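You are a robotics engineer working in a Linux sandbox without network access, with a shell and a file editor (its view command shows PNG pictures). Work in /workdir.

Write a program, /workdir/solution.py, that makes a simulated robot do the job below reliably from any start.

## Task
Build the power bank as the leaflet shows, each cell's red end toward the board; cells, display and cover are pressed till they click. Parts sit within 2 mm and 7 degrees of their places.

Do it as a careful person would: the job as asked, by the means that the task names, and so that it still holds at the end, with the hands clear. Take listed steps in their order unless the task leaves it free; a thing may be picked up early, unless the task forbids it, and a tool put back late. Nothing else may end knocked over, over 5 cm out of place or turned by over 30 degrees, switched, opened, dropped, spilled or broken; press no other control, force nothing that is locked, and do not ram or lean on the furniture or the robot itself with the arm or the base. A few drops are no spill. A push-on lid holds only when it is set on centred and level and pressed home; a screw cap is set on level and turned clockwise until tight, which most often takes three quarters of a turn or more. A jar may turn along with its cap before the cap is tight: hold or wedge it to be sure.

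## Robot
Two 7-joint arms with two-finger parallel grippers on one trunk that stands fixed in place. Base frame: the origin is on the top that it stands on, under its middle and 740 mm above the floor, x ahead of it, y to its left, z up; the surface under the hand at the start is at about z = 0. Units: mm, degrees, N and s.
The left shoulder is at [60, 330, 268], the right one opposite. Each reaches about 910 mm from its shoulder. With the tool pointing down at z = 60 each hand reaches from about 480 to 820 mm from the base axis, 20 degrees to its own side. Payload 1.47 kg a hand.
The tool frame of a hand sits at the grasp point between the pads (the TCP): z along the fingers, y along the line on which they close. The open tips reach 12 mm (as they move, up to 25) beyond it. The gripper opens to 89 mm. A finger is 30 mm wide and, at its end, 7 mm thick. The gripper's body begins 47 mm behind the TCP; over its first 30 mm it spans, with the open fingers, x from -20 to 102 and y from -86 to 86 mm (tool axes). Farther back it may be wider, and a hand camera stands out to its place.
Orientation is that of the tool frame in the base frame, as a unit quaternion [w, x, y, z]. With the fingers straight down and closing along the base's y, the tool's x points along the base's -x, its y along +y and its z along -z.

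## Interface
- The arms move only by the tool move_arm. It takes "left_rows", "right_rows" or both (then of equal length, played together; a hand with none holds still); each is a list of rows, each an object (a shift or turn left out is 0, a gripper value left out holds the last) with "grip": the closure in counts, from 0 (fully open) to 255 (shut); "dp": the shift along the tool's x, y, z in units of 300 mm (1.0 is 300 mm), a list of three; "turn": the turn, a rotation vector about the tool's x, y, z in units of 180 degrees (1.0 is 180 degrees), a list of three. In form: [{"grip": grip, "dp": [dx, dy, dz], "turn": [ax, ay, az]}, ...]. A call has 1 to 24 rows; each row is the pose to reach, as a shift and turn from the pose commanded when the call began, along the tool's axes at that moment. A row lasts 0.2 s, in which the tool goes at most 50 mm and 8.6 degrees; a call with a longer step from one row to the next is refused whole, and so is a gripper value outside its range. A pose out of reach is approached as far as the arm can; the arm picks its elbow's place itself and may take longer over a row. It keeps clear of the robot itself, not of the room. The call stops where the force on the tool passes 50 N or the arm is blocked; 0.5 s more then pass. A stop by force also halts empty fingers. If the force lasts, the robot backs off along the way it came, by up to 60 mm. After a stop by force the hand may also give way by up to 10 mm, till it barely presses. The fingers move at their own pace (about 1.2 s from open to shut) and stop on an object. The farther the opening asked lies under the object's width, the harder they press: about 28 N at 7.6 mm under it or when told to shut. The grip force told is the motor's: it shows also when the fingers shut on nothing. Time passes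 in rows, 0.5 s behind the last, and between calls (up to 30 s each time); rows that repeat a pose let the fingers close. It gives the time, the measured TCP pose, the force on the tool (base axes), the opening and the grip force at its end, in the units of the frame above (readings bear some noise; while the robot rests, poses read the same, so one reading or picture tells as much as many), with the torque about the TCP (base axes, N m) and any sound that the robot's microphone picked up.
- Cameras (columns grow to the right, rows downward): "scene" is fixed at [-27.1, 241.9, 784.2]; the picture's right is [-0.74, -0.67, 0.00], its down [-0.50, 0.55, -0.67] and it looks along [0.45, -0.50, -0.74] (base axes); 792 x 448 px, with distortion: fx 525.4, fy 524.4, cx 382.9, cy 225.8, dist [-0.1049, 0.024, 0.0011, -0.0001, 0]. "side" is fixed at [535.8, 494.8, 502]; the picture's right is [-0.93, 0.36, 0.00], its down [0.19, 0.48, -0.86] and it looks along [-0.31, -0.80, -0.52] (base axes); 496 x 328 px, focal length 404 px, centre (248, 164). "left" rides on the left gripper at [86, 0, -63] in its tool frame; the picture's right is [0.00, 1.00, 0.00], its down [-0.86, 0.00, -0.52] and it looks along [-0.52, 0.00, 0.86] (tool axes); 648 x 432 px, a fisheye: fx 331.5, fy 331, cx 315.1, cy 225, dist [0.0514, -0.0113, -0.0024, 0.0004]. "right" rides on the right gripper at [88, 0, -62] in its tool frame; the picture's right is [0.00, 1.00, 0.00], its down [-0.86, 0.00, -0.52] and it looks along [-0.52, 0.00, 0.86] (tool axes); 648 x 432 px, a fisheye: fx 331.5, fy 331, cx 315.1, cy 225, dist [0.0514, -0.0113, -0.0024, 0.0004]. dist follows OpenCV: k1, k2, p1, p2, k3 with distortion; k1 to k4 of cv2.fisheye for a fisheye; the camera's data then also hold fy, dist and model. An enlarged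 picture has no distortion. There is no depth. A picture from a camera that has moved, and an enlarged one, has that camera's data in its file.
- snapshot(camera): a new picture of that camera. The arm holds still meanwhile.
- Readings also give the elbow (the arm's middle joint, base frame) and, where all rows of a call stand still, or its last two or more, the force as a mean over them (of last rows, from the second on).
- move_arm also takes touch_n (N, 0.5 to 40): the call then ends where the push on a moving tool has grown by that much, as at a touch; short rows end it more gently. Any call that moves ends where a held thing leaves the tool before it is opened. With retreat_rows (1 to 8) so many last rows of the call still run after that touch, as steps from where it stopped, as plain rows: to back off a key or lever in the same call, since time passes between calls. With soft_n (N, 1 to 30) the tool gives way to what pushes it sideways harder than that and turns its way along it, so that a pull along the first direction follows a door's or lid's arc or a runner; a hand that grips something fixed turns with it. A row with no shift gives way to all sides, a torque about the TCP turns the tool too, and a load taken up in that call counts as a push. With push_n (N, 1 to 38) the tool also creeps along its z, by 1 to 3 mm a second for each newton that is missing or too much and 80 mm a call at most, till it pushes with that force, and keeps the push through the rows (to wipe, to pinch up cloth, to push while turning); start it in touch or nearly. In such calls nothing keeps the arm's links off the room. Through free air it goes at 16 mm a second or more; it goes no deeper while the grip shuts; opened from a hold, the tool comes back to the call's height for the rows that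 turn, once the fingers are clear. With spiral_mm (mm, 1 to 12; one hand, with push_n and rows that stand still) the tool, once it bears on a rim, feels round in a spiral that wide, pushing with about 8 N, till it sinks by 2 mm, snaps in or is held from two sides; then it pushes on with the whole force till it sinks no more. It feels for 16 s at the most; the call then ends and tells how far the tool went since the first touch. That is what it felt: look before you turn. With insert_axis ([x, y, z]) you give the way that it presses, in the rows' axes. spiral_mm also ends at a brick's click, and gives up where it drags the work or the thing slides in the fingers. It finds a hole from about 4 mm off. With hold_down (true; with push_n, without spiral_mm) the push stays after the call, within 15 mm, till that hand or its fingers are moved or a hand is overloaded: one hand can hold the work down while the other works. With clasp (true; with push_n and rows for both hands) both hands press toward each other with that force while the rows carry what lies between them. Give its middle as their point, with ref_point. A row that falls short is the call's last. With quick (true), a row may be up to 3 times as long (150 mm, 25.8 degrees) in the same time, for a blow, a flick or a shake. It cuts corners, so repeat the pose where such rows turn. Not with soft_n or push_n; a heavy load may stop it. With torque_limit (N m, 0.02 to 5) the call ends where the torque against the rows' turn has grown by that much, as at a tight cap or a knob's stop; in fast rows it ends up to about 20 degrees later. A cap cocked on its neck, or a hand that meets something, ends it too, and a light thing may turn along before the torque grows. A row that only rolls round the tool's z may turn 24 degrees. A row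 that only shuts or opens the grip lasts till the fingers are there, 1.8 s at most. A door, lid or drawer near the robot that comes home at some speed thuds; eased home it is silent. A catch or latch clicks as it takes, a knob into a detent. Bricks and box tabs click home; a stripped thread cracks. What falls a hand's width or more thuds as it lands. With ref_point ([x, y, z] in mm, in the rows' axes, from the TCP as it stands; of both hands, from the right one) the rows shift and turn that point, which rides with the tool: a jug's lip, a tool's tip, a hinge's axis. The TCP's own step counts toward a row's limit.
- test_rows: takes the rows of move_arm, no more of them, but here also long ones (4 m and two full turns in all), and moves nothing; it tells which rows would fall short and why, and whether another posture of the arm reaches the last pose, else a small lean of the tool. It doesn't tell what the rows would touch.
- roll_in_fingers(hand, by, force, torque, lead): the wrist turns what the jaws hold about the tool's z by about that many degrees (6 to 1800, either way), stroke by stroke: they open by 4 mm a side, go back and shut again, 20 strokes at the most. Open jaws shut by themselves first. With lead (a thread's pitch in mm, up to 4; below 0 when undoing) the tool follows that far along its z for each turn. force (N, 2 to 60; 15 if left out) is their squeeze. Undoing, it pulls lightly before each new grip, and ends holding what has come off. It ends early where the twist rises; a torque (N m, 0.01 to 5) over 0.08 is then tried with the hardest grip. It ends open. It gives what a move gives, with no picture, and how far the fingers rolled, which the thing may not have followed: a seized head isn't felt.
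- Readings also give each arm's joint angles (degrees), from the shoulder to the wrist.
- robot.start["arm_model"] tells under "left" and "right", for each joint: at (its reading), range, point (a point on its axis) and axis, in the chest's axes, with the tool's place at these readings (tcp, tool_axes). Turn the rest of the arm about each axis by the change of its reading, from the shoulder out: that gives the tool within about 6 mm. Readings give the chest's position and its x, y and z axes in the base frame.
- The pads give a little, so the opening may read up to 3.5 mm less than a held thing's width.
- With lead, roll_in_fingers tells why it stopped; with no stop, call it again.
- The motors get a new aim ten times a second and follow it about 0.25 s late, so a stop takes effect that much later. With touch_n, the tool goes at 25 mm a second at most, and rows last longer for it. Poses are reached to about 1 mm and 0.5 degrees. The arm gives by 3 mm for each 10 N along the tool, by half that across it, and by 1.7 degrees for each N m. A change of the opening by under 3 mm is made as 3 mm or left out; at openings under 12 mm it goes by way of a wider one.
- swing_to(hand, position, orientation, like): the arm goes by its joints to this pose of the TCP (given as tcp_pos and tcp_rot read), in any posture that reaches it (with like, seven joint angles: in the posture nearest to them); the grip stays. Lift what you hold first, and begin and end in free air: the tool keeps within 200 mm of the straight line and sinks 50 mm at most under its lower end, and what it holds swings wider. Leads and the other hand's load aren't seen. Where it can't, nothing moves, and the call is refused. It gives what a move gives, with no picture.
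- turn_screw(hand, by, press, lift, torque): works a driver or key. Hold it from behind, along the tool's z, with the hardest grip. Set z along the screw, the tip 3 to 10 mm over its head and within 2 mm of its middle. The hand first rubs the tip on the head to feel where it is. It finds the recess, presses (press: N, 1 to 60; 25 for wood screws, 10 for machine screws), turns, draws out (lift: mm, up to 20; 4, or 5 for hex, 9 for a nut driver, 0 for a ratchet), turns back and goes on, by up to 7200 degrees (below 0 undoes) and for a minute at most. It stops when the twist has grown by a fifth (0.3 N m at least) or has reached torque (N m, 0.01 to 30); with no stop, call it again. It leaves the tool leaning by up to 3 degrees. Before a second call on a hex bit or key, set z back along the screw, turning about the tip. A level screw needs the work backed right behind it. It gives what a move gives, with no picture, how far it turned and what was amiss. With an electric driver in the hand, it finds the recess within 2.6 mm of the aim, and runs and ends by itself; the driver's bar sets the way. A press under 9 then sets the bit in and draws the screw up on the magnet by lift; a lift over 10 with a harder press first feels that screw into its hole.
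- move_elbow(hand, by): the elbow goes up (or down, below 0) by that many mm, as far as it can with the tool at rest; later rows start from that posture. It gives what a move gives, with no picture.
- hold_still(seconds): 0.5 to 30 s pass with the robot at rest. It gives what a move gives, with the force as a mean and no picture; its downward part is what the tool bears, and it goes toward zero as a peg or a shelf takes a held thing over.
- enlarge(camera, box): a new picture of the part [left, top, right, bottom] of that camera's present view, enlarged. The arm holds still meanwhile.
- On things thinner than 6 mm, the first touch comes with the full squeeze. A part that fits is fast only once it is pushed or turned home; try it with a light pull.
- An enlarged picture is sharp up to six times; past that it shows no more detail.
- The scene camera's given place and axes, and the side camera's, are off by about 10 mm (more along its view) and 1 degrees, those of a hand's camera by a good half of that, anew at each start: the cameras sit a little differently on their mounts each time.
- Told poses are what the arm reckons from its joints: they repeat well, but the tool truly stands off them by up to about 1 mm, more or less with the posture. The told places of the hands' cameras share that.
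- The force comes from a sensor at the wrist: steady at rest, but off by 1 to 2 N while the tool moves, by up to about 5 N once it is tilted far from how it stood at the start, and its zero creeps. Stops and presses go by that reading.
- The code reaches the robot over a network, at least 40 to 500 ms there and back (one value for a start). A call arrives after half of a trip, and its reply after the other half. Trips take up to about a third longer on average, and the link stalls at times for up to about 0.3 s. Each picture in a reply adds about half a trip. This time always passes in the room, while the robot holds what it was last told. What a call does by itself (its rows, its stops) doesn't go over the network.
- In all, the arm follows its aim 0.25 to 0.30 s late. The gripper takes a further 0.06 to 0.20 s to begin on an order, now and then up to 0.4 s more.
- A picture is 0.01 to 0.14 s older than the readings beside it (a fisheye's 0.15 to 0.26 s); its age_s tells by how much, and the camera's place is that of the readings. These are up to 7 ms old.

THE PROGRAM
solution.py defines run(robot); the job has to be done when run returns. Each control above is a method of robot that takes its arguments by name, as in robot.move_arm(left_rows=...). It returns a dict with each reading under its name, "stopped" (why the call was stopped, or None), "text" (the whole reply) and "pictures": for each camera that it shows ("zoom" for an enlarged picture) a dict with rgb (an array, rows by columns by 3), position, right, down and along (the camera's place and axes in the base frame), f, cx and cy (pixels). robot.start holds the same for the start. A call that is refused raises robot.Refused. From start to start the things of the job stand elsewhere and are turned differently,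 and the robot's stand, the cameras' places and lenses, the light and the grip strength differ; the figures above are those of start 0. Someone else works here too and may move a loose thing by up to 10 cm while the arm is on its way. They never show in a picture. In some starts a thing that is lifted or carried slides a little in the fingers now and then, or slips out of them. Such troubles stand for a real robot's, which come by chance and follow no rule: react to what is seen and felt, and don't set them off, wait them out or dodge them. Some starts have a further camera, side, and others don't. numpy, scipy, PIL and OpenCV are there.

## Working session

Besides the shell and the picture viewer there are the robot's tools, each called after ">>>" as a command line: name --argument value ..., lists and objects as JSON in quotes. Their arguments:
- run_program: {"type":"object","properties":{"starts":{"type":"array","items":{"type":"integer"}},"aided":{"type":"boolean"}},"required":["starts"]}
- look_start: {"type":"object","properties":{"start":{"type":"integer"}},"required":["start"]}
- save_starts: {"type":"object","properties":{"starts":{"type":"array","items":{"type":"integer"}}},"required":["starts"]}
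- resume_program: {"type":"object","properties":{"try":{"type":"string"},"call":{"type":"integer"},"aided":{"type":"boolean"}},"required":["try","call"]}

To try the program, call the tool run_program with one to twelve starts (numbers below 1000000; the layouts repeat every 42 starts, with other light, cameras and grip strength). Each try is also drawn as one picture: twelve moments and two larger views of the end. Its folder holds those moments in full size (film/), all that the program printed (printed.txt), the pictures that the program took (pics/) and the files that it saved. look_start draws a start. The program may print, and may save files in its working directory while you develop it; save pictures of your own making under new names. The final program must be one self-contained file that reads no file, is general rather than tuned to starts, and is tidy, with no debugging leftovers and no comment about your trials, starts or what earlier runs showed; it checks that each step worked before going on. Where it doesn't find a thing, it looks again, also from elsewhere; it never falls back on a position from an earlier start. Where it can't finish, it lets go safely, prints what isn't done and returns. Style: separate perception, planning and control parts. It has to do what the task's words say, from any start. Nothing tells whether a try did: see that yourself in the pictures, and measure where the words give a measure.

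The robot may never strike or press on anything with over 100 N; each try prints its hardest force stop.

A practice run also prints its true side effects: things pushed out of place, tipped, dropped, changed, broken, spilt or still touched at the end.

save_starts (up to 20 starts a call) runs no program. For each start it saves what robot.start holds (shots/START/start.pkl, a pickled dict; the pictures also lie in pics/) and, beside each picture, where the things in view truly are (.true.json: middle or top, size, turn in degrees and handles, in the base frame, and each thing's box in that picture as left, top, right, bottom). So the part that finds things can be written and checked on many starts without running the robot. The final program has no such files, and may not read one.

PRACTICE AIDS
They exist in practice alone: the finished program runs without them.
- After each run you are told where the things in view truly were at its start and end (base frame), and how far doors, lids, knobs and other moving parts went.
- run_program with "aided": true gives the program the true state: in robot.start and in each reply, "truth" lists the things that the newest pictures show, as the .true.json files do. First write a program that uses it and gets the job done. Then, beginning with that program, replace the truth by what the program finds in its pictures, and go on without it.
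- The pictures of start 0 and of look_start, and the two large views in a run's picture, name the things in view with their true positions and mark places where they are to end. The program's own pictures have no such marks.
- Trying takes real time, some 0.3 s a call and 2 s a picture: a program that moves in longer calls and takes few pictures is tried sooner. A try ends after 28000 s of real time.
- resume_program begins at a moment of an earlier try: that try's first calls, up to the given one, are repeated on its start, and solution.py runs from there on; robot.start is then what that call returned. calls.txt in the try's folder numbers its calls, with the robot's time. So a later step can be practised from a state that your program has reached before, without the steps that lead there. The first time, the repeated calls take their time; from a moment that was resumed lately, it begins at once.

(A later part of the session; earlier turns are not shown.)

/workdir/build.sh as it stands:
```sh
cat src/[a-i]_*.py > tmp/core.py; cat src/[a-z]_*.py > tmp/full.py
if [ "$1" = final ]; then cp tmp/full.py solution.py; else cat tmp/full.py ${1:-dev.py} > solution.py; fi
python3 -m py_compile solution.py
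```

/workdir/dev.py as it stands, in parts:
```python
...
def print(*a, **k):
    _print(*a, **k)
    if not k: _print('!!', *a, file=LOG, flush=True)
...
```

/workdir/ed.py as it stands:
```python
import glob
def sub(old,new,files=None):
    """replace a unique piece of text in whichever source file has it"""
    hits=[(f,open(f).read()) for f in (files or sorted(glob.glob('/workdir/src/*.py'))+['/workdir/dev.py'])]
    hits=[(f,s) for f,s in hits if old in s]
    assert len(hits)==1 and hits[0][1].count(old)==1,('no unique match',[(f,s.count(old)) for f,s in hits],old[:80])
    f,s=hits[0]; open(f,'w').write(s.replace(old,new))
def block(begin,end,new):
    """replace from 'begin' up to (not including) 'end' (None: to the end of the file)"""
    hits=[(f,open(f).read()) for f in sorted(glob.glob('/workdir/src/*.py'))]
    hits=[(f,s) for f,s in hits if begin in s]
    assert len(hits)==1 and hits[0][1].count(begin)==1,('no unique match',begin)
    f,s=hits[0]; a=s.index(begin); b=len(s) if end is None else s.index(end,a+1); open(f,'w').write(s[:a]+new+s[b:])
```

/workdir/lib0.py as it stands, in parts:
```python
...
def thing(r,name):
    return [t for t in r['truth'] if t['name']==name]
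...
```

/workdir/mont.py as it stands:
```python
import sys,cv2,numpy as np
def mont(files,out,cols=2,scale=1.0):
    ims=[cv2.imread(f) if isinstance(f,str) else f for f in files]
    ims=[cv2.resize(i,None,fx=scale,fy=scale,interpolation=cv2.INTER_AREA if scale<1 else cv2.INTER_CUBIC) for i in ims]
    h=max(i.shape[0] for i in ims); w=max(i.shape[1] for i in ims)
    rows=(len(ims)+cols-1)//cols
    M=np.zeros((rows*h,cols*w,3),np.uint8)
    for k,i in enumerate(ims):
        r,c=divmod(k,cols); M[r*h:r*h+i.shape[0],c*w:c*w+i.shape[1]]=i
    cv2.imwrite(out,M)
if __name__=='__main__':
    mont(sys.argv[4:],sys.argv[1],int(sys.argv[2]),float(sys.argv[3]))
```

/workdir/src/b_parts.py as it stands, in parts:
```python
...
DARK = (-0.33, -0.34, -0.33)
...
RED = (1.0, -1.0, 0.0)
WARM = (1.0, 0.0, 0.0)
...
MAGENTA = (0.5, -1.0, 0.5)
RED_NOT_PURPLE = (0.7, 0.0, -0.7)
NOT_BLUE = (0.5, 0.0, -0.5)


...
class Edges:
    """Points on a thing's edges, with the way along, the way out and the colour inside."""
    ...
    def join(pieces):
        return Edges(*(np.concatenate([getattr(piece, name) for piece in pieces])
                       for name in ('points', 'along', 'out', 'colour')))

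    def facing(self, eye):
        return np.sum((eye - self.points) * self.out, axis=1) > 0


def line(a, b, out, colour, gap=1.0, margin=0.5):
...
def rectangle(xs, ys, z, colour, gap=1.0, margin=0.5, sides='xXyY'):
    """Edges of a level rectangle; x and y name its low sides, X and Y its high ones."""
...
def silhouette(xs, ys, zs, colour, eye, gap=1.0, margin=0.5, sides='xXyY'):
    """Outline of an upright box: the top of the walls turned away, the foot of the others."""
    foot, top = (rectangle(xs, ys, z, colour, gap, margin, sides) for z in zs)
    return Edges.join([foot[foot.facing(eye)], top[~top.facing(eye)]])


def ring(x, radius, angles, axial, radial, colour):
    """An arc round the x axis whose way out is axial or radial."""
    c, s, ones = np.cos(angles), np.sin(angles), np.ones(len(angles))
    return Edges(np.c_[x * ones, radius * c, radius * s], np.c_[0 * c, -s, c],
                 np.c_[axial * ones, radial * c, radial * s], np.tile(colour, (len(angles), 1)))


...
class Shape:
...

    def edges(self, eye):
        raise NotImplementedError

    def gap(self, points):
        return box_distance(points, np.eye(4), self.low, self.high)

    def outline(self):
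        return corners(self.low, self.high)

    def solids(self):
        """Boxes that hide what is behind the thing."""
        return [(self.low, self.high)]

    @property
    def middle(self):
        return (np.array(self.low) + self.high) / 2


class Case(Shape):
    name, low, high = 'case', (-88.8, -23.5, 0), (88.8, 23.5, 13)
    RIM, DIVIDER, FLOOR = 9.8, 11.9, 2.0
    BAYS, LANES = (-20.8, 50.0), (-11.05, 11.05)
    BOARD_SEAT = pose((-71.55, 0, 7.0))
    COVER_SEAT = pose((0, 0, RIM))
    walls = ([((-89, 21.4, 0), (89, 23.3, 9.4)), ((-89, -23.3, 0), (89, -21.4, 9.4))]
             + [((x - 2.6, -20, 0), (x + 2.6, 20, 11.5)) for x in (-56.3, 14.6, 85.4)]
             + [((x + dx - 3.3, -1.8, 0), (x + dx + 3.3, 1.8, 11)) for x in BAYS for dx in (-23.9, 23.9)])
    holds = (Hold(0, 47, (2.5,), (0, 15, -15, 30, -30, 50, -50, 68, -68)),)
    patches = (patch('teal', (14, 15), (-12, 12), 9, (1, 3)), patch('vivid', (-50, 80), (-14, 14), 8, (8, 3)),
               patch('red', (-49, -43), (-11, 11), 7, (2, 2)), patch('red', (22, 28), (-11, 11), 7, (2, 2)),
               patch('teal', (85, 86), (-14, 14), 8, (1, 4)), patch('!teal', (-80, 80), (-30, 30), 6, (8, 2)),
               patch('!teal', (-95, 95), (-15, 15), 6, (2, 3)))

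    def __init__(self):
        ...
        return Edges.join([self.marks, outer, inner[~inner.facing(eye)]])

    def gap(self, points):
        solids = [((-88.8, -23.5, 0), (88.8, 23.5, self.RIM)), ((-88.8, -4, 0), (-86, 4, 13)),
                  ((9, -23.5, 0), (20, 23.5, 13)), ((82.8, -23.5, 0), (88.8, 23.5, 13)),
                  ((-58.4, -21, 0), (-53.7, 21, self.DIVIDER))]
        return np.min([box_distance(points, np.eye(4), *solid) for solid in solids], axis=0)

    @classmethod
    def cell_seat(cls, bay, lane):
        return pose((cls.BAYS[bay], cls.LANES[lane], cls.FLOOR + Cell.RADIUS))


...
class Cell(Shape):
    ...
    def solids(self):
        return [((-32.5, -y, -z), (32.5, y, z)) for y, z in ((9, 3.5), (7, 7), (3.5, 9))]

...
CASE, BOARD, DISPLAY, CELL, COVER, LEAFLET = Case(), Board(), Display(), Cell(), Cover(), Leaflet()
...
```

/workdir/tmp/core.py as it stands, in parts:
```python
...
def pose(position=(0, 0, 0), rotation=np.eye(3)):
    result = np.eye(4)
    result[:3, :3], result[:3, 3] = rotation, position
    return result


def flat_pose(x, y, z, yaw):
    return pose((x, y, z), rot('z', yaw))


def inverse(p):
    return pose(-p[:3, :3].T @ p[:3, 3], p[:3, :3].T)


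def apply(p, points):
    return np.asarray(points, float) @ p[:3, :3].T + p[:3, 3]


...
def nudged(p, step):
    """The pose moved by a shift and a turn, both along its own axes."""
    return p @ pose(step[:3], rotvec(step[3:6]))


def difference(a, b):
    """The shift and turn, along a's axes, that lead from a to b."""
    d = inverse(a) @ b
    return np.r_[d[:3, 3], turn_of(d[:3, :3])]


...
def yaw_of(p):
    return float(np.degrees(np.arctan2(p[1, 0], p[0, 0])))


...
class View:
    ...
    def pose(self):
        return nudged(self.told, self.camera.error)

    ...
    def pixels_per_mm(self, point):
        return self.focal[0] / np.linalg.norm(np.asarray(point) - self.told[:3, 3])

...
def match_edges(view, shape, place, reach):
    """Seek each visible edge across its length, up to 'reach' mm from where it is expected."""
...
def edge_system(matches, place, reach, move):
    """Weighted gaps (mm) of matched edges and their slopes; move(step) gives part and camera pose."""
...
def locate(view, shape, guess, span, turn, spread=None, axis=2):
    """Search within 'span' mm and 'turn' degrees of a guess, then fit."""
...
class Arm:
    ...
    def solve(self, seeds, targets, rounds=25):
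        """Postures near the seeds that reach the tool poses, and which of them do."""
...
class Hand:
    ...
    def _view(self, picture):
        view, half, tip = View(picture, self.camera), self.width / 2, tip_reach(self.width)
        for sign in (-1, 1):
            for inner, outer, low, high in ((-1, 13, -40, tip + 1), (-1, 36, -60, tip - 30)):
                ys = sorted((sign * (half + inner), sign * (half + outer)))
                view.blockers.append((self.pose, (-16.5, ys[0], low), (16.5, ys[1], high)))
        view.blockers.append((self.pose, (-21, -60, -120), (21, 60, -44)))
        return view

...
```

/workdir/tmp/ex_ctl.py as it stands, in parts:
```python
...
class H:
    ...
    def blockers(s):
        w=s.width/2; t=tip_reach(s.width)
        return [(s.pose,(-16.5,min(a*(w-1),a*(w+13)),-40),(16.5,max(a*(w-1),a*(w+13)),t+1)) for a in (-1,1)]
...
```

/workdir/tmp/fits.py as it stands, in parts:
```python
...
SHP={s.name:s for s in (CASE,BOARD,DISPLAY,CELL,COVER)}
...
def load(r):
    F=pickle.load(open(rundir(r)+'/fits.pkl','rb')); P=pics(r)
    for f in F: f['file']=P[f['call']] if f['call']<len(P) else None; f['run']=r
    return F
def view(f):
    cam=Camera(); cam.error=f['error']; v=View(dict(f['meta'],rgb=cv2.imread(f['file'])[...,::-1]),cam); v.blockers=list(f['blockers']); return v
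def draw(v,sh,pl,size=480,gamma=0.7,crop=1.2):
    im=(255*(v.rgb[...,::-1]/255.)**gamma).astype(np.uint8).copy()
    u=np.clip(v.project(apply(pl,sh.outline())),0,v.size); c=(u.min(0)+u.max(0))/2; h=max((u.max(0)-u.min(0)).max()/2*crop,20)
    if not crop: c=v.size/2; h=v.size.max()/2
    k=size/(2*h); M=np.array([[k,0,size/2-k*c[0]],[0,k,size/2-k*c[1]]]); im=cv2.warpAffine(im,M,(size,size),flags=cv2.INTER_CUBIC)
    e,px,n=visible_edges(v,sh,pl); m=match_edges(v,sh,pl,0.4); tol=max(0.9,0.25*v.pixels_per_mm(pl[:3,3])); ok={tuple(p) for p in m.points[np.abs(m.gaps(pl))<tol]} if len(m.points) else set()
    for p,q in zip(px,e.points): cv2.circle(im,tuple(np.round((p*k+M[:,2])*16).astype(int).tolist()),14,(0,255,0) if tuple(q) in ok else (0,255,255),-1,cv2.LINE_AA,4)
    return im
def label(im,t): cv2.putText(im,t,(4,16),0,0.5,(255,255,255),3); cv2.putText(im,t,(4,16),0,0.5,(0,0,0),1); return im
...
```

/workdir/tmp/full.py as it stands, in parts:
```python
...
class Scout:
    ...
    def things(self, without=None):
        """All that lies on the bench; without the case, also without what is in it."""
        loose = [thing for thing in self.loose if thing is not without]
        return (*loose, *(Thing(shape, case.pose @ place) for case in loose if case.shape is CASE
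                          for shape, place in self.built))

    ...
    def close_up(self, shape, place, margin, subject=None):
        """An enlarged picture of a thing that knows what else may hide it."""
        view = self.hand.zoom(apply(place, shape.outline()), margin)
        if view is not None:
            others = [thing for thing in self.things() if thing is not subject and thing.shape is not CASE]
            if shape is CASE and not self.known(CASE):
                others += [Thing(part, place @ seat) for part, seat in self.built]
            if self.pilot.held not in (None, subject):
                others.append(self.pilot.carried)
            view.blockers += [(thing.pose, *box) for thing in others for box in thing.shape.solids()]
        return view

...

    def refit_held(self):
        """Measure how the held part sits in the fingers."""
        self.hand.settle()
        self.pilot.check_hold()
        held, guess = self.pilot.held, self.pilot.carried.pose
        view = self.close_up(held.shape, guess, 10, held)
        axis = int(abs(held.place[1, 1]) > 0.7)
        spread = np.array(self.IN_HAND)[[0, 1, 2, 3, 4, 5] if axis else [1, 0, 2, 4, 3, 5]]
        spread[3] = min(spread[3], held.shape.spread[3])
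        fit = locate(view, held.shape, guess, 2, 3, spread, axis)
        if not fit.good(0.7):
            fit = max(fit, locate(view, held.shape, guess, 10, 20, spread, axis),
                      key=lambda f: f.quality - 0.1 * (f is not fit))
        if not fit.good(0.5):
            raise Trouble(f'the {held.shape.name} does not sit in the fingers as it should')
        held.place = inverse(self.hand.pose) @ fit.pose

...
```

View /workdir/tmp/a.png

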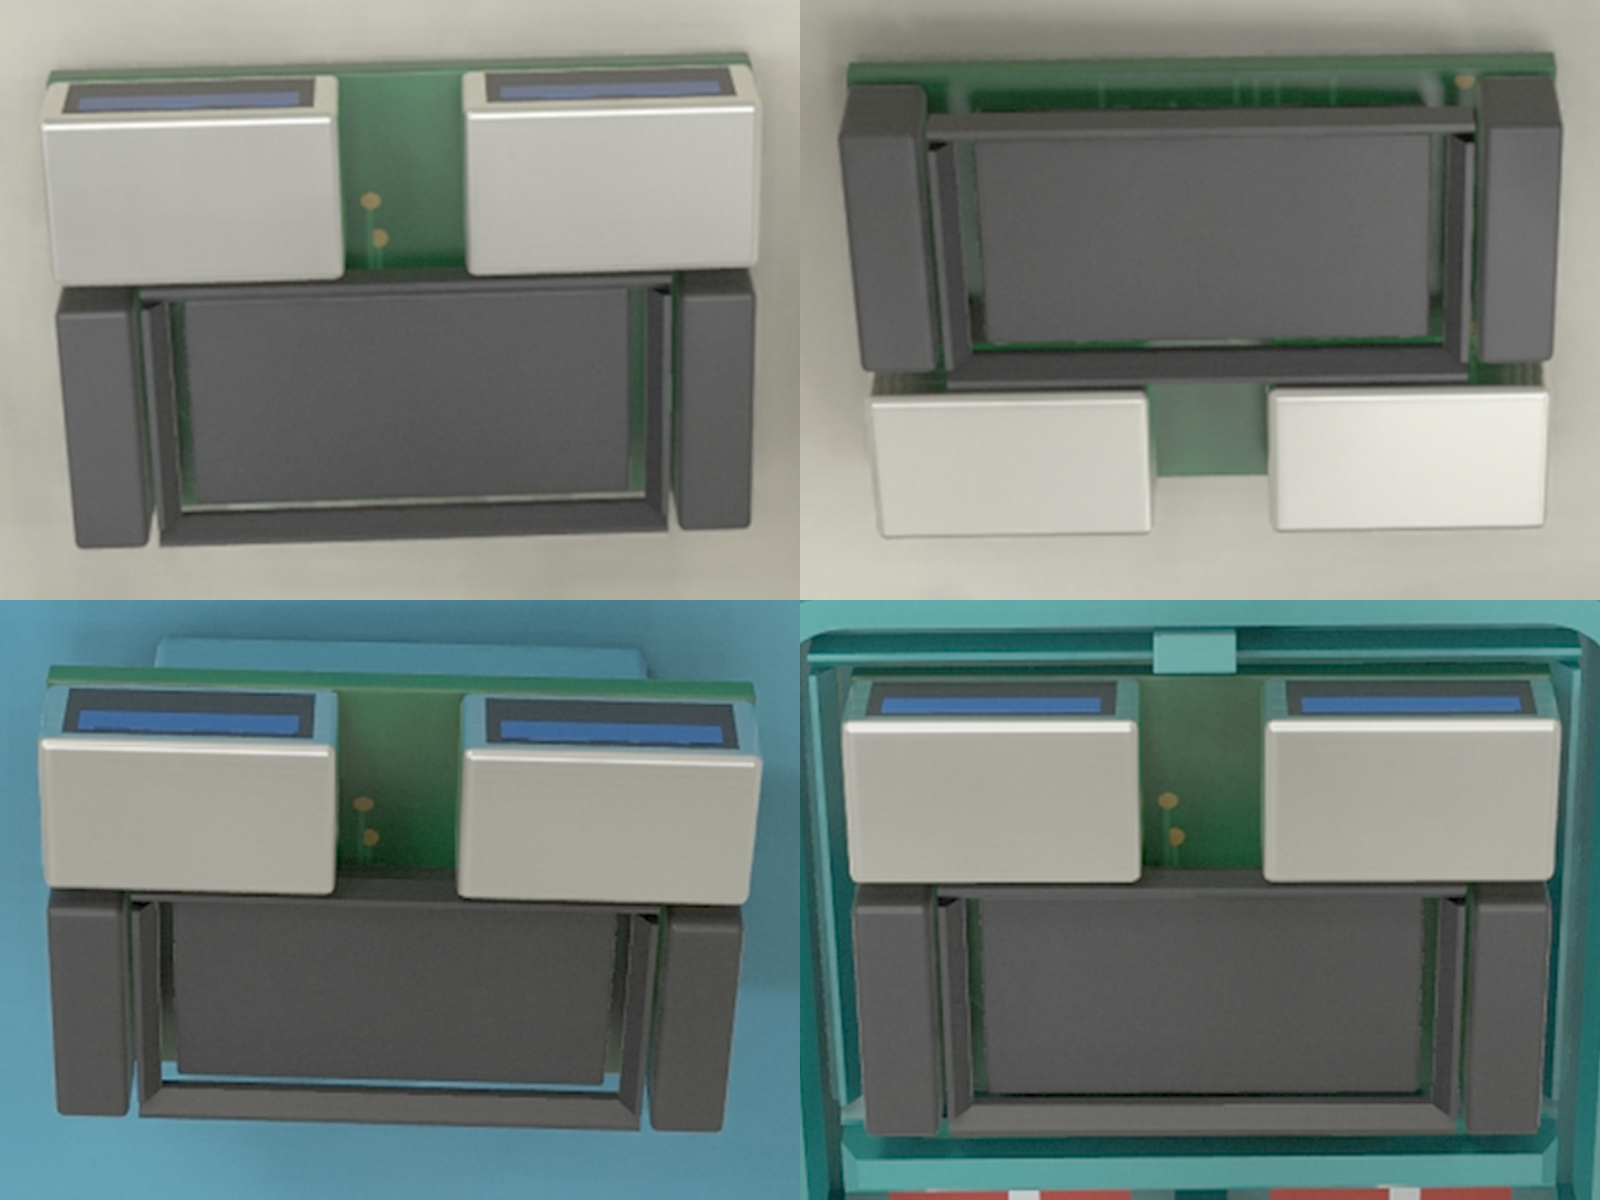

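```bash
cd /workdir && python3 - <<'EOF'
from ed import *
sub("NOT_BLUE = (0.5, 0.0, -0.5)\n","GREEN = (-0.3, 0.7, -0.9)\nBLUE = (-1.0, 0.0, 1.0)\n")
sub("for inner, outer, low, high in ((-1, 13, -40, tip + 1), (-1, 36, -60, tip - 30)):","for inner, outer, low, high in ((1.2, 13, -40, tip + 1), (1.2, 36, -60, tip - 30)):")
sub("""    walls = ([((-89, 21.4, 0), (89, 23.3, 9.4)), ((-89, -23.3, 0), (89, -21.4, 9.4))]
""","""    walls = ([((-89, 21.4, 0), (89, 23.3, 9.4)), ((-89, -23.3, 0), (89, -21.4, 9.4)), ((-86, -20, 0), (-84.5, 20, 9))]
""")
sub('''    @classmethod
    def cell_seat''','''    def solids(self):
        return self.walls

    @classmethod
    def cell_seat''')
sub("others = [thing for thing in self.things() if thing is not subject and thing.shape is not CASE]","others = [thing for thing in self.things() if thing is not subject]")
EOF
sh build.sh; cat > tmp/tune.py <<'EOF'
from fits import *
import re,textwrap
SRC={'board':'''
    def edges(self, eye):
        lines = [((-11.5, T(3.25), 6.8), (-4, T(3.25), 6.8), (0, -1, 0), WARM)]
        outer = [((-11.5, T(17.8), 6.8), (-4, T(17.8), 6.8), (0, 1, 0), WARM),
                 ((-1, T(17.81), 6.8), (11.5, T(17.81), 6.8), (0, 1, 0), DARK)]
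        if eye[0] < 0:
            lines += [((T(-3.25), 4, T(6.81)), (T(-3.25), 17, T(6.81)), (1, 0, 0), WARM),
                      ((T(12.3), 14.8, T(6.82)), (T(12.3), 17.4, T(6.82)), (1, 0, 0), DARK),
                      ((T(12.2), 0, T(7.0)), (T(12.2), 13, T(7.0)), (1, 0, 0), DARK),
                      ((-12.5, 0, 0), (-12.5, 17.5, 0), (-1, 0, 0), GREEN)]
        else:
            lines += [((T(-3.5), 4, T(6.83)), (T(-3.5), 17, T(6.83)), (1, 0, 0), WARM),
                      ((T(-12.35), 4, T(6.84)), (T(-12.35), 17, T(6.84)), (-1, 0, 0), WARM),
                      ((T(12.5), 0, 0), (T(12.5), 17.5, 0), (1, 0, 0), GREEN)]
        if eye[0] < -12.5 - 0.3 * eye[2]:
            lines += [((-12.5, 5.5, T(4.0)), (-12.5, 15.7, T(4.0)), (0, 0, -1), BLUE),
                      ((-12.5, T(16.6), 2.2), (-12.5, T(16.6), 6), (0, 1, 0), DARK)]
        outer = mirrored(outer)
        return Edges.join([mirrored(lines), outer[~outer.facing(eye)]])
''','cell':'''
    def edges(self, eye):
        bearing = np.arctan2(eye[2], eye[1])
        half = np.arccos(min(1.0, self.RADIUS / max(np.hypot(eye[1], eye[2]), 1e-6)))
        arc = bearing + np.radians(np.linspace(-65, 65, 25))
        pieces = [ring(T(-22.1), T(9.11), arc, 1, 0, RED_NOT_PURPLE)]
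        for sign, end, rim, disc, colour in ((-1, T(31.8), T(8.3), (T(32.4), T(4.45)), RED), (1, T(32.0), T(8.31), (32.5, T(6.45)), MAGENTA)):
            out = np.array([0, np.cos(bearing + sign * half), np.sin(bearing + sign * half)])
            pieces.append(line(T(9.1) * out + (-27, 0, 0), T(9.1) * out + (31, 0, 0), out, MAGENTA, 1.2))
            if sign * eye[0] > 34:
                pieces.append(ring(sign * end, rim, arc + np.pi, 0, 1, MAGENTA))
            else:
                pieces.append(ring(sign * end, rim, arc, sign, 0, MAGENTA))
            if sign * eye[0] > 32 + 0.5 * np.hypot(eye[1], eye[2]):
                pieces.append(ring(sign * disc[0], disc[1], np.radians(np.arange(0, 360, 10)), 0, -1, colour))
        return Edges.join(pieces)
''','display':'''
    def edges(self, eye):
        return Edges.join([rectangle((-T(5.0), T(5.0)), (T(6.95), T(11.0)), T(8.0), RED, 0.5),
                           rectangle((-T(5.01), T(5.01)), (-T(11.01), 6.95), T(8.0), DARK, 0.6, 0.5, 'xXy'),
                           silhouette((-T(6.0), T(6.0)), (-T(12.0), T(12.0)), (T(0.6), T(7.66)), WARM, eye, 0.8, 0.8)])
'''}
def mirrored(lines,gap=0.6):
    return Edges.join([line(np.multiply(a,m),np.multiply(b,m),np.multiply(out,m),colour,gap,0.3) for a,b,out,colour in lines for m in ((1,1,1),(1,-1,1))])
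def tune(name,items,links,rounds=8,sig=0.3):
    """items: (fit record, z or None); links: (i,j,relative) pose_j ~ relative @ pose_i"""
    src=textwrap.dedent(SRC[name]); keys=sorted({float(k) for k in re.findall(r'T\((-?[\d.]+)\)',src)}); P={k:k for k in keys}
    g=dict(globals(),T=lambda k:P[k]); exec(src,g); sh=SHP[name]; type(sh).edges=g['edges']
    V=[view(f) for f,_ in items]; X=[]
    for (f,z),v in zip(items,V):
        v.blockers=[(fr,np.array(lo,float),np.array(hi,float)) for fr,lo,hi in v.blockers]
        if f.get('old',True):
            for fr,lo,hi in v.blockers[:4]:
                if lo[1]>0: lo[1]=f['width']/2+1.2
                else: hi[1]=-f['width']/2-1.2
        p=f['pose']
        if z is not None: e=v.pose[:3,3]; m=apply(p,(0,0,sh.high[2])); m=e+(m-e)*(z+sh.high[2]-e[2])/(m[2]-e[2]); p=flat_pose(m[0],m[1],z,yaw_of(p))
        X.append(p)
    for i,j,rel in links: X[j]=locate(V[j],sh,rel@X[i],1,0.5,(.3,1,.3,.5,.3,1)).pose
    n,k=len(X),len(keys)
    for it in range(rounds):
        reach=[1.0,0.8,0.6][it] if it<3 else 0.4; A=[];b=[]
        for i,v in enumerate(V):
            m=match_edges(v,sh,X[i],reach)
            if len(m.points)<10: continue
            eye=apply(inverse(X[i]),v.pose[:3,3]); E=sh.edges(eye).points; idx=np.abs(m.points[:,None]-E).sum(2).argmin(1)
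            gaps,sl=edge_system(m,X[i],reach,lambda s:(nudged(X[i],s),None)); sc=v.pixels_per_mm(X[i][:3,3]); g0=m.gaps(X[i])/sc; w=gaps/np.where(np.abs(g0)<1e-9,1e-9,g0)
            J=np.zeros((len(gaps),6*n+k)); J[:,6*i:6*i+6]=sl; p0=m.points
            for a,key in enumerate(keys):
                P[key]+=1e-4; E2=sh.edges(eye).points; P[key]-=1e-4
                if len(E2)==len(E): m.points=E2[idx]; J[:,6*n+a]=w*(m.gaps(X[i])/sc-g0)/1e-4
            m.points=p0; A.append(J); b.append(-gaps)
            z=items[i][1]; J=np.zeros((3,6*n+k)); r=np.zeros(3); tl=np.array([np.degrees(X[i][2,1]),-np.degrees(X[i][2,0])])
            if z is not None: J[0,6*i+2]=1/0.4; r[0]=(z-X[i][2,3])/0.4; J[1,6*i+3]=J[2,6*i+4]=1/0.3; r[1:]=-tl/0.3
            elif name=='cell': J[1,6*i+3]=10
            A.append(J); b.append(r)
        for i,j,rel in links:
            d=difference(rel@X[i],X[j]); w=1/np.array([.4,2,.4,1,.5,3]); J=np.zeros((6,6*n+k)); J[:,6*j:6*j+6]=np.diag(w); J[:,6*i:6*i+6]=-np.diag(w); A.append(J); b.append(-w*d)
        J=np.zeros((k,6*n+k)); J[:,6*n:]=np.eye(k)/sig; A.append(J); b.append(np.array([key-P[key] for key in keys])/sig)
        A=np.vstack(A); b=np.concatenate(b); s=np.linalg.solve(A.T@A+1e-6*np.eye(6*n+k),A.T@b)
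        for i in range(n): X[i]=nudged(X[i],s[6*i:6*i+6])
        for a,key in enumerate(keys): P[key]+=s[6*n+a]
    print({key:round(P[key],2) for key in keys})
    print(re.sub(r'T\((-?[\d.]+)\)',lambda m:'%g'%round(P[float(m.group(1))],2),SRC[name]))
    ims=[]
    for (f,z),v,x in zip(items,V,X):
        r=locate(v,sh,nudged(x,(1,0,1,0,1,0)),3,3,f['spread'],f['axis']); print(f['run'],f['call'],f['who'],z,'q %.2f %d'%(r.quality,r.count),'free fit off',difference(x,r.pose)); ims.append(label(draw(v,sh,r.pose),'%s %d'%(f['run'],f['call'])))
    return ims
def collect(name,runs,levels,most=4,held=True):
    items=[];links=[]
    for r in runs:
        best={}
        for f in load(r):
            if f['shape']==name and f['q']>0.55 and f['q']>best.get(f['call'],{'q':0})['q']: best[f['call']]=f
        last=None;c=0
        for f in best.values():
            if c>=most*2: break
            if f['who']=='refit_held':
                if last is not None and held is True or last is not None and r in held: items.append((f,None)); links.append((last,len(items)-1,f['guess']@inverse(items[last][0]['pose']))); c+=1
                last=None
            else:
                z=levels(f)
                if z is not None: items.append((f,z)); last=len(items)-1 if f['who']=='refit' else None; c+=1
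                else: last=None
    return items,links
EOF
cat > tmp/t2.py <<'EOF'
from tune import *
def lv(f):
    p=f['pose'][:3,3]
    if p[1]>20: return 10.0
    if f['run'] in('022_start1','022_start2') and p[2]<0: return 0.0
items,links=collect('board',['021_','022_start0','022_start1','022_start2','022_start3'],lv,4,['021_','022_start1','022_start2'])
ims=tune('board',items,links); mont([ims[i] for i in (1,2,7,9,10,11)],'tmp/a.png',3,1)
EOF
OMP_NUM_THREADS=1 timeout 500 python3 tmp/t2.py
```

```text
{-12.35: np.float64(-12.18), -3.5: np.float64(-3.45), -3.25: np.float64(-3.45), 3.25: np.float64(3.26), 4.0: np.float64(4.12), 6.81: np.float64(6.77), 6.82: np.float64(6.64), 6.83: np.float64(7.3), 6.84: np.float64(7.14), 7.0: np.float64(6.7), 12.2: np.float64(11.88), 12.3: np.float64(11.91), 12.5: np.float64(12.28), 16.6: np.float64(16.72), 17.8: np.float64(17.6), 17.81: np.float64(17.8)}

    def edges(self, eye):
        lines = [((-11.5, 3.26, 6.8), (-4, 3.26, 6.8), (0, -1, 0), WARM)]
        outer = [((-11.5, 17.6, 6.8), (-4, 17.6, 6.8), (0, 1, 0), WARM),
                 ((-1, 17.8, 6.8), (11.5, 17.8, 6.8), (0, 1, 0), DARK)]
        if eye[0] < 0:
            lines += [((-3.45, 4, 6.77), (-3.45, 17, 6.77), (1, 0, 0), WARM),
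                      ((11.91, 14.8, 6.64), (11.91, 17.4, 6.64), (1, 0, 0), DARK),
                      ((11.88, 0, 6.7), (11.88, 13, 6.7), (1, 0, 0), DARK),
                      ((-12.5, 0, 0), (-12.5, 17.5, 0), (-1, 0, 0), GREEN)]
        else:
            lines += [((-3.45, 4, 7.3), (-3.45, 17, 7.3), (1, 0, 0), WARM),
                      ((-12.18, 4, 7.14), (-12.18, 17, 7.14), (-1, 0, 0), WARM),
                      ((12.28, 0, 0), (12.28, 17.5, 0), (1, 0, 0), GREEN)]
        if eye[0] < -12.5 - 0.3 * eye[2]:
            lines += [((-12.5, 5.5, 4.12), (-12.5, 15.7, 4.12), (0, 0, -1), BLUE),
                      ((-12.5, 16.72, 2.2), (-12.5, 16.72, 6), (0, 1, 0), DARK)]
        outer = mirrored(outer)
        return Edges.join([mirrored(lines), outer[~outer.facing(eye)]])

021_ 18 scan 10.0 q 0.97 203 free fit off [-0.08 -0.07 -0.17 -0.45  0.35  0.13]
021_ 26 refit 10.0 q 0.97 290 free fit off [-0.03  0.    0.03 -0.01  0.05 -0.01]
021_ 27 refit_held None q 0.97 290 free fit off [ 0.04  0.01 -0.04  0.03  0.01  0.03]
022_start0 22 scan 10.0 q 1.00 203 free fit off [-0.13 -0.07 -0.08 -1.1   1.25  0.53]
022_start0 26 refit 10.0 q 0.98 290 free fit off [-0.02 -0.01  0.07 -0.07 -0.1  -0.03]
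022_start1 20 scan 10.0 q 1.00 203 free fit off [-0.11 -0.28 -0.67 -0.8  -0.72  0.19]
022_start1 26 refit 10.0 q 0.97 290 free fit off [ 0.06  0.   -0.11  0.14 -0.05  0.06]
022_start1 27 refit_held None q 0.99 290 free fit off [-0.06 -0.01  0.07 -0.11  0.08 -0.07]
022_start1 29 refit 0.0 q 1.00 290 free fit off [-0.01 -0.02 -0.   -0.22  0.07 -0.08]
022_start1 30 refit 0.0 q 1.00 236 free fit off [ 0.07 -0.05  0.07 -0.58 -0.12  0.14]
022_start1 32 refit_held None q 0.84 236 free fit off [-0.15  0.   -0.12  0.04  0.19 -0.04]
022_start1 36 refit 0.0 q 0.99 236 free fit off [ 0.05 -0.01  0.04 -0.13 -0.15  0.08]
022_start1 37 refit 0.0 q 0.98 236 free fit off [-0.12  0.01 -0.15  0.1   0.84 -0.02]
022_start2 20 scan 10.0 q 0.98 203 free fit off [ 0.01  0.01  0.13 -0.44  0.2   0.1 ]
022_start2 28 refit 10.0 q 0.94 290 free fit off [-0.04  0.01  0.05  0.09  0.06  0.05]
022_start2 29 refit_held None q 0.78 290 free fit off [ 0.05 -0.03 -0.05 -0.15 -0.04 -0.13]
022_start2 31 refit 0.0 q 1.00 290 free fit off [ 0.02 -0.   -0.03 -0.03  0.01 -0.02]
022_start2 32 refit 0.0 q 1.00 290 free fit off [-0.02 -0.    0.06 -0.06 -0.06 -0.02]
022_start2 34 refit_held None q 0.80 290 free fit off [ 0.05 -0.   -0.05  0.   -0.05  0.  ]
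022_start2 36 refit 0.0 q 1.00 290 free fit off [-0.01 -0.    0.01 -0.03  0.01 -0.01]
022_start2 37 refit 0.0 q 1.00 290 free fit off [ 0.01 -0.01 -0.01 -0.1  -0.06 -0.04]
022_start3 21 scan 10.0 q 0.99 203 free fit off [-0.96 -0.78 -1.76 -0.73  0.93  0.25]
022_start3 23 refit 10.0 q 0.98 290 free fit off [-0.02 -0.    0.03 -0.06  0.04 -0.04]
022_start3 182 scan 10.0 q 0.71 41 free fit off [ 3.78  0.7   0.94  0.    1.   -0.01]
```

View /workdir/tmp/a.png

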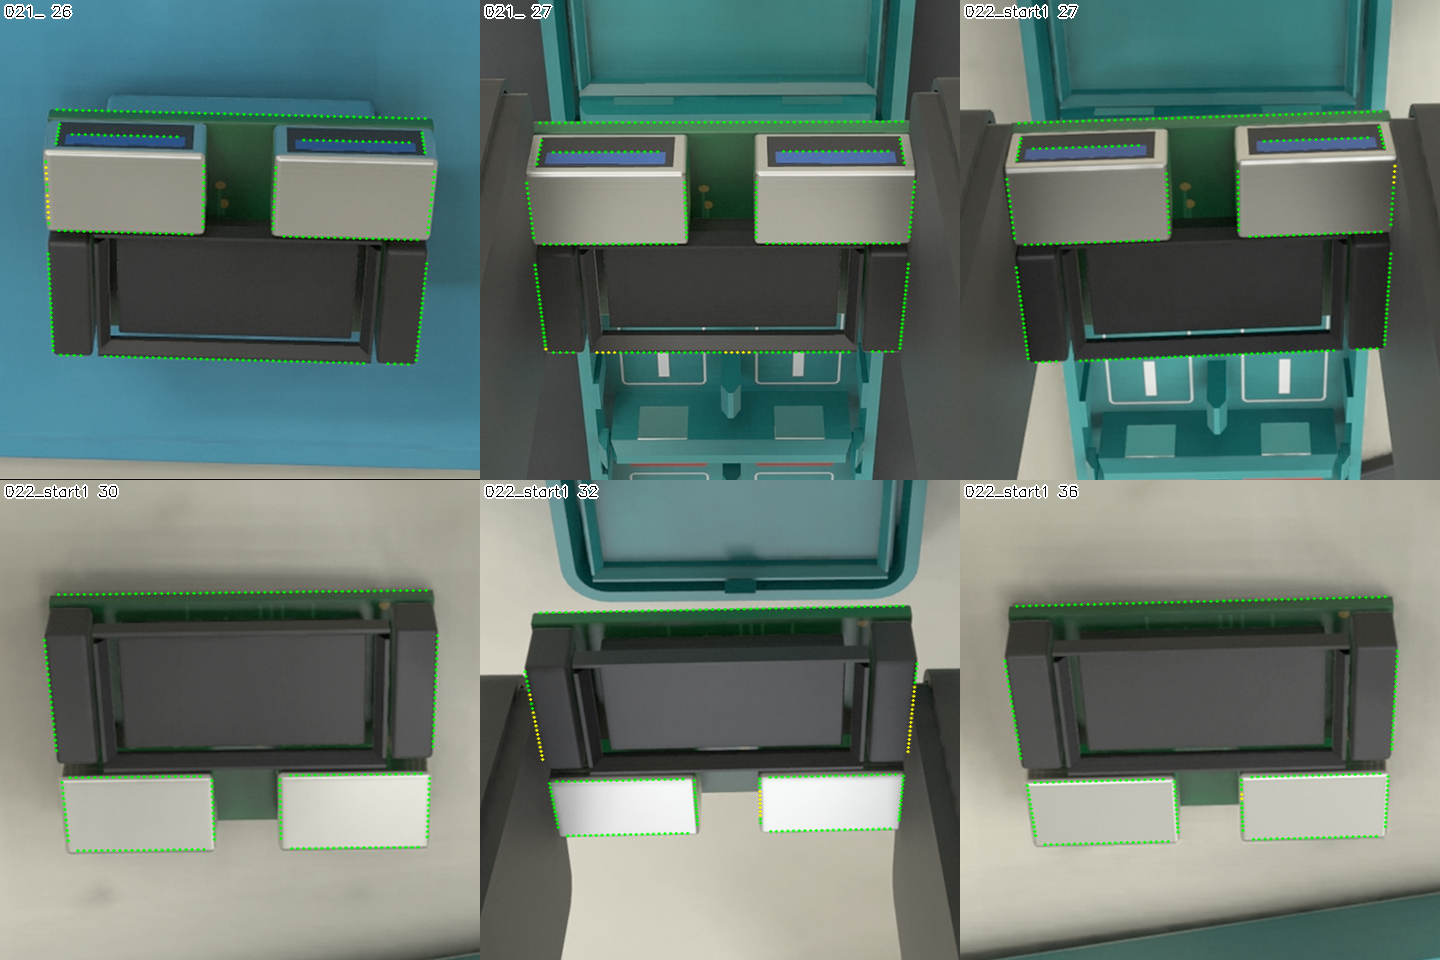

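```bash
cd /workdir && cat > tmp/t2.py <<'EOF'
from tune import *
import tune as tn
def lv(f):
    if f['who']=='refit' and f['pose'][2,3]<10: return 9.2
    if f['who']=='scan' and f['run']=='021_' and f['pose'][0,3]<300: return 9.2
items,links=collect('cell',['021_'],lv,8)
ims=tune('cell',items,links,sig=0.4); mont([ims[i] for i in (3,4,5,6,7,8)],'tmp/b.png',3,1)
items,links=collect('display',['021_','022_start0','022_start1','022_start2','022_start3'],lambda f:10.0 if f['pose'][1,3]>10 and f['q']>0.8 else None,2)
ims=tune('display',items,links)
EOF
OMP_NUM_THREADS=1 timeout 500 python3 tmp/t2.py | sed 's/np.float64//g'
```

```text
{-22.1: (-21.99), 4.45: (4.49), 6.45: (6.44), 8.3: (8.87), 8.31: (8.57), 9.1: (9.05), 9.11: (9.1), 31.8: (31.59), 32.0: (32.22), 32.4: (32.05)}

    def edges(self, eye):
        bearing = np.arctan2(eye[2], eye[1])
        half = np.arccos(min(1.0, self.RADIUS / max(np.hypot(eye[1], eye[2]), 1e-6)))
        arc = bearing + np.radians(np.linspace(-65, 65, 25))
        pieces = [ring(-21.99, 9.1, arc, 1, 0, RED_NOT_PURPLE)]
        for sign, end, rim, disc, colour in ((-1, 31.59, 8.87, (32.05, 4.49), RED), (1, 32.22, 8.57, (32.5, 6.44), MAGENTA)):
            out = np.array([0, np.cos(bearing + sign * half), np.sin(bearing + sign * half)])
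            pieces.append(line(9.05 * out + (-27, 0, 0), 9.05 * out + (31, 0, 0), out, MAGENTA, 1.2))
            if sign * eye[0] > 34:
                pieces.append(ring(sign * end, rim, arc + np.pi, 0, 1, MAGENTA))
            else:
                pieces.append(ring(sign * end, rim, arc, sign, 0, MAGENTA))
            if sign * eye[0] > 32 + 0.5 * np.hypot(eye[1], eye[2]):
                pieces.append(ring(sign * disc[0], disc[1], np.radians(np.arange(0, 360, 10)), 0, -1, colour))
        return Edges.join(pieces)

021_ 14 scan 9.2 q 0.99 171 free fit off [-0.21  0.12  0.47 -0.    0.22 -0.05]
021_ 15 scan 9.2 q 0.89 171 free fit off [-0.06 -0.09 -0.18  0.   -0.05  0.02]
021_ 16 scan 9.2 q 0.92 171 free fit off [-0.14 -0.13 -0.24  0.   -0.18  0.08]
021_ 40 refit 9.2 q 1.00 171 free fit off [ 0.09 -0.   -0.15 -0.   -0.02 -0.  ]
021_ 41 refit_held None q 0.71 207 free fit off [-0.09  0.    0.09  0.    0.05 -0.  ]
021_ 47 refit 9.2 q 1.00 171 free fit off [ 0.25 -0.01  0.47 -0.   -0.67 -0.03]
021_ 48 refit_held None q 0.70 207 free fit off [-0.02 -0.   -0.02 -0.    0.02  0.  ]
021_ 54 refit 9.2 q 1.00 171 free fit off [ 0.12 -0.01  0.26 -0.   -0.43 -0.01]
021_ 56 refit_held None q 0.65 207 free fit off [ 0.01 -0.    0.01  0.   -0.02 -0.  ]
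{0.6: (0.57), 5.0: (5.01), 5.01: (4.92), 6.0: (6.03), 6.95: (6.9), 7.66: (7.64), 8.0: (7.95), 11.0: (10.96), 11.01: (10.91), 12.0: (11.98)}

    def edges(self, eye):
        return Edges.join([rectangle((-5.01, 5.01), (6.9, 10.96), 7.95, RED, 0.5),
                           rectangle((-4.92, 4.92), (-10.91, 6.95), 7.95, DARK, 0.6, 0.5, 'xXy'),
                           silhouette((-6.03, 6.03), (-11.98, 11.98), (0.57, 7.64), WARM, eye, 0.8, 0.8)])

021_ 25 scan 10.0 q 1.00 212 free fit off [-0.06 -0.   -0.07  0.1   0.16 -0.06]
021_ 33 refit 10.0 q 1.00 212 free fit off [ 0.05  0.   -0.07  0.01 -0.12  0.01]
021_ 34 refit_held None q 0.87 212 free fit off [-0.01 -0.    0.   -0.03  0.01 -0.02]
022_start0 23 scan 10.0 q 1.00 212 free fit off [ 0.26 -0.1   0.47  0.12  0.19 -0.05]
022_start1 25 scan 10.0 q 1.00 212 free fit off [ 0.33  0.21  0.67  0.27  0.11 -0.11]
022_start2 27 scan 10.0 q 1.00 212 free fit off [-0.03  0.01 -0.11  0.3  -0.22 -0.12]
022_start3 22 scan 10.0 q 1.00 212 free fit off [ 0.01  0.03 -0.    0.24 -0.09 -0.11]
```

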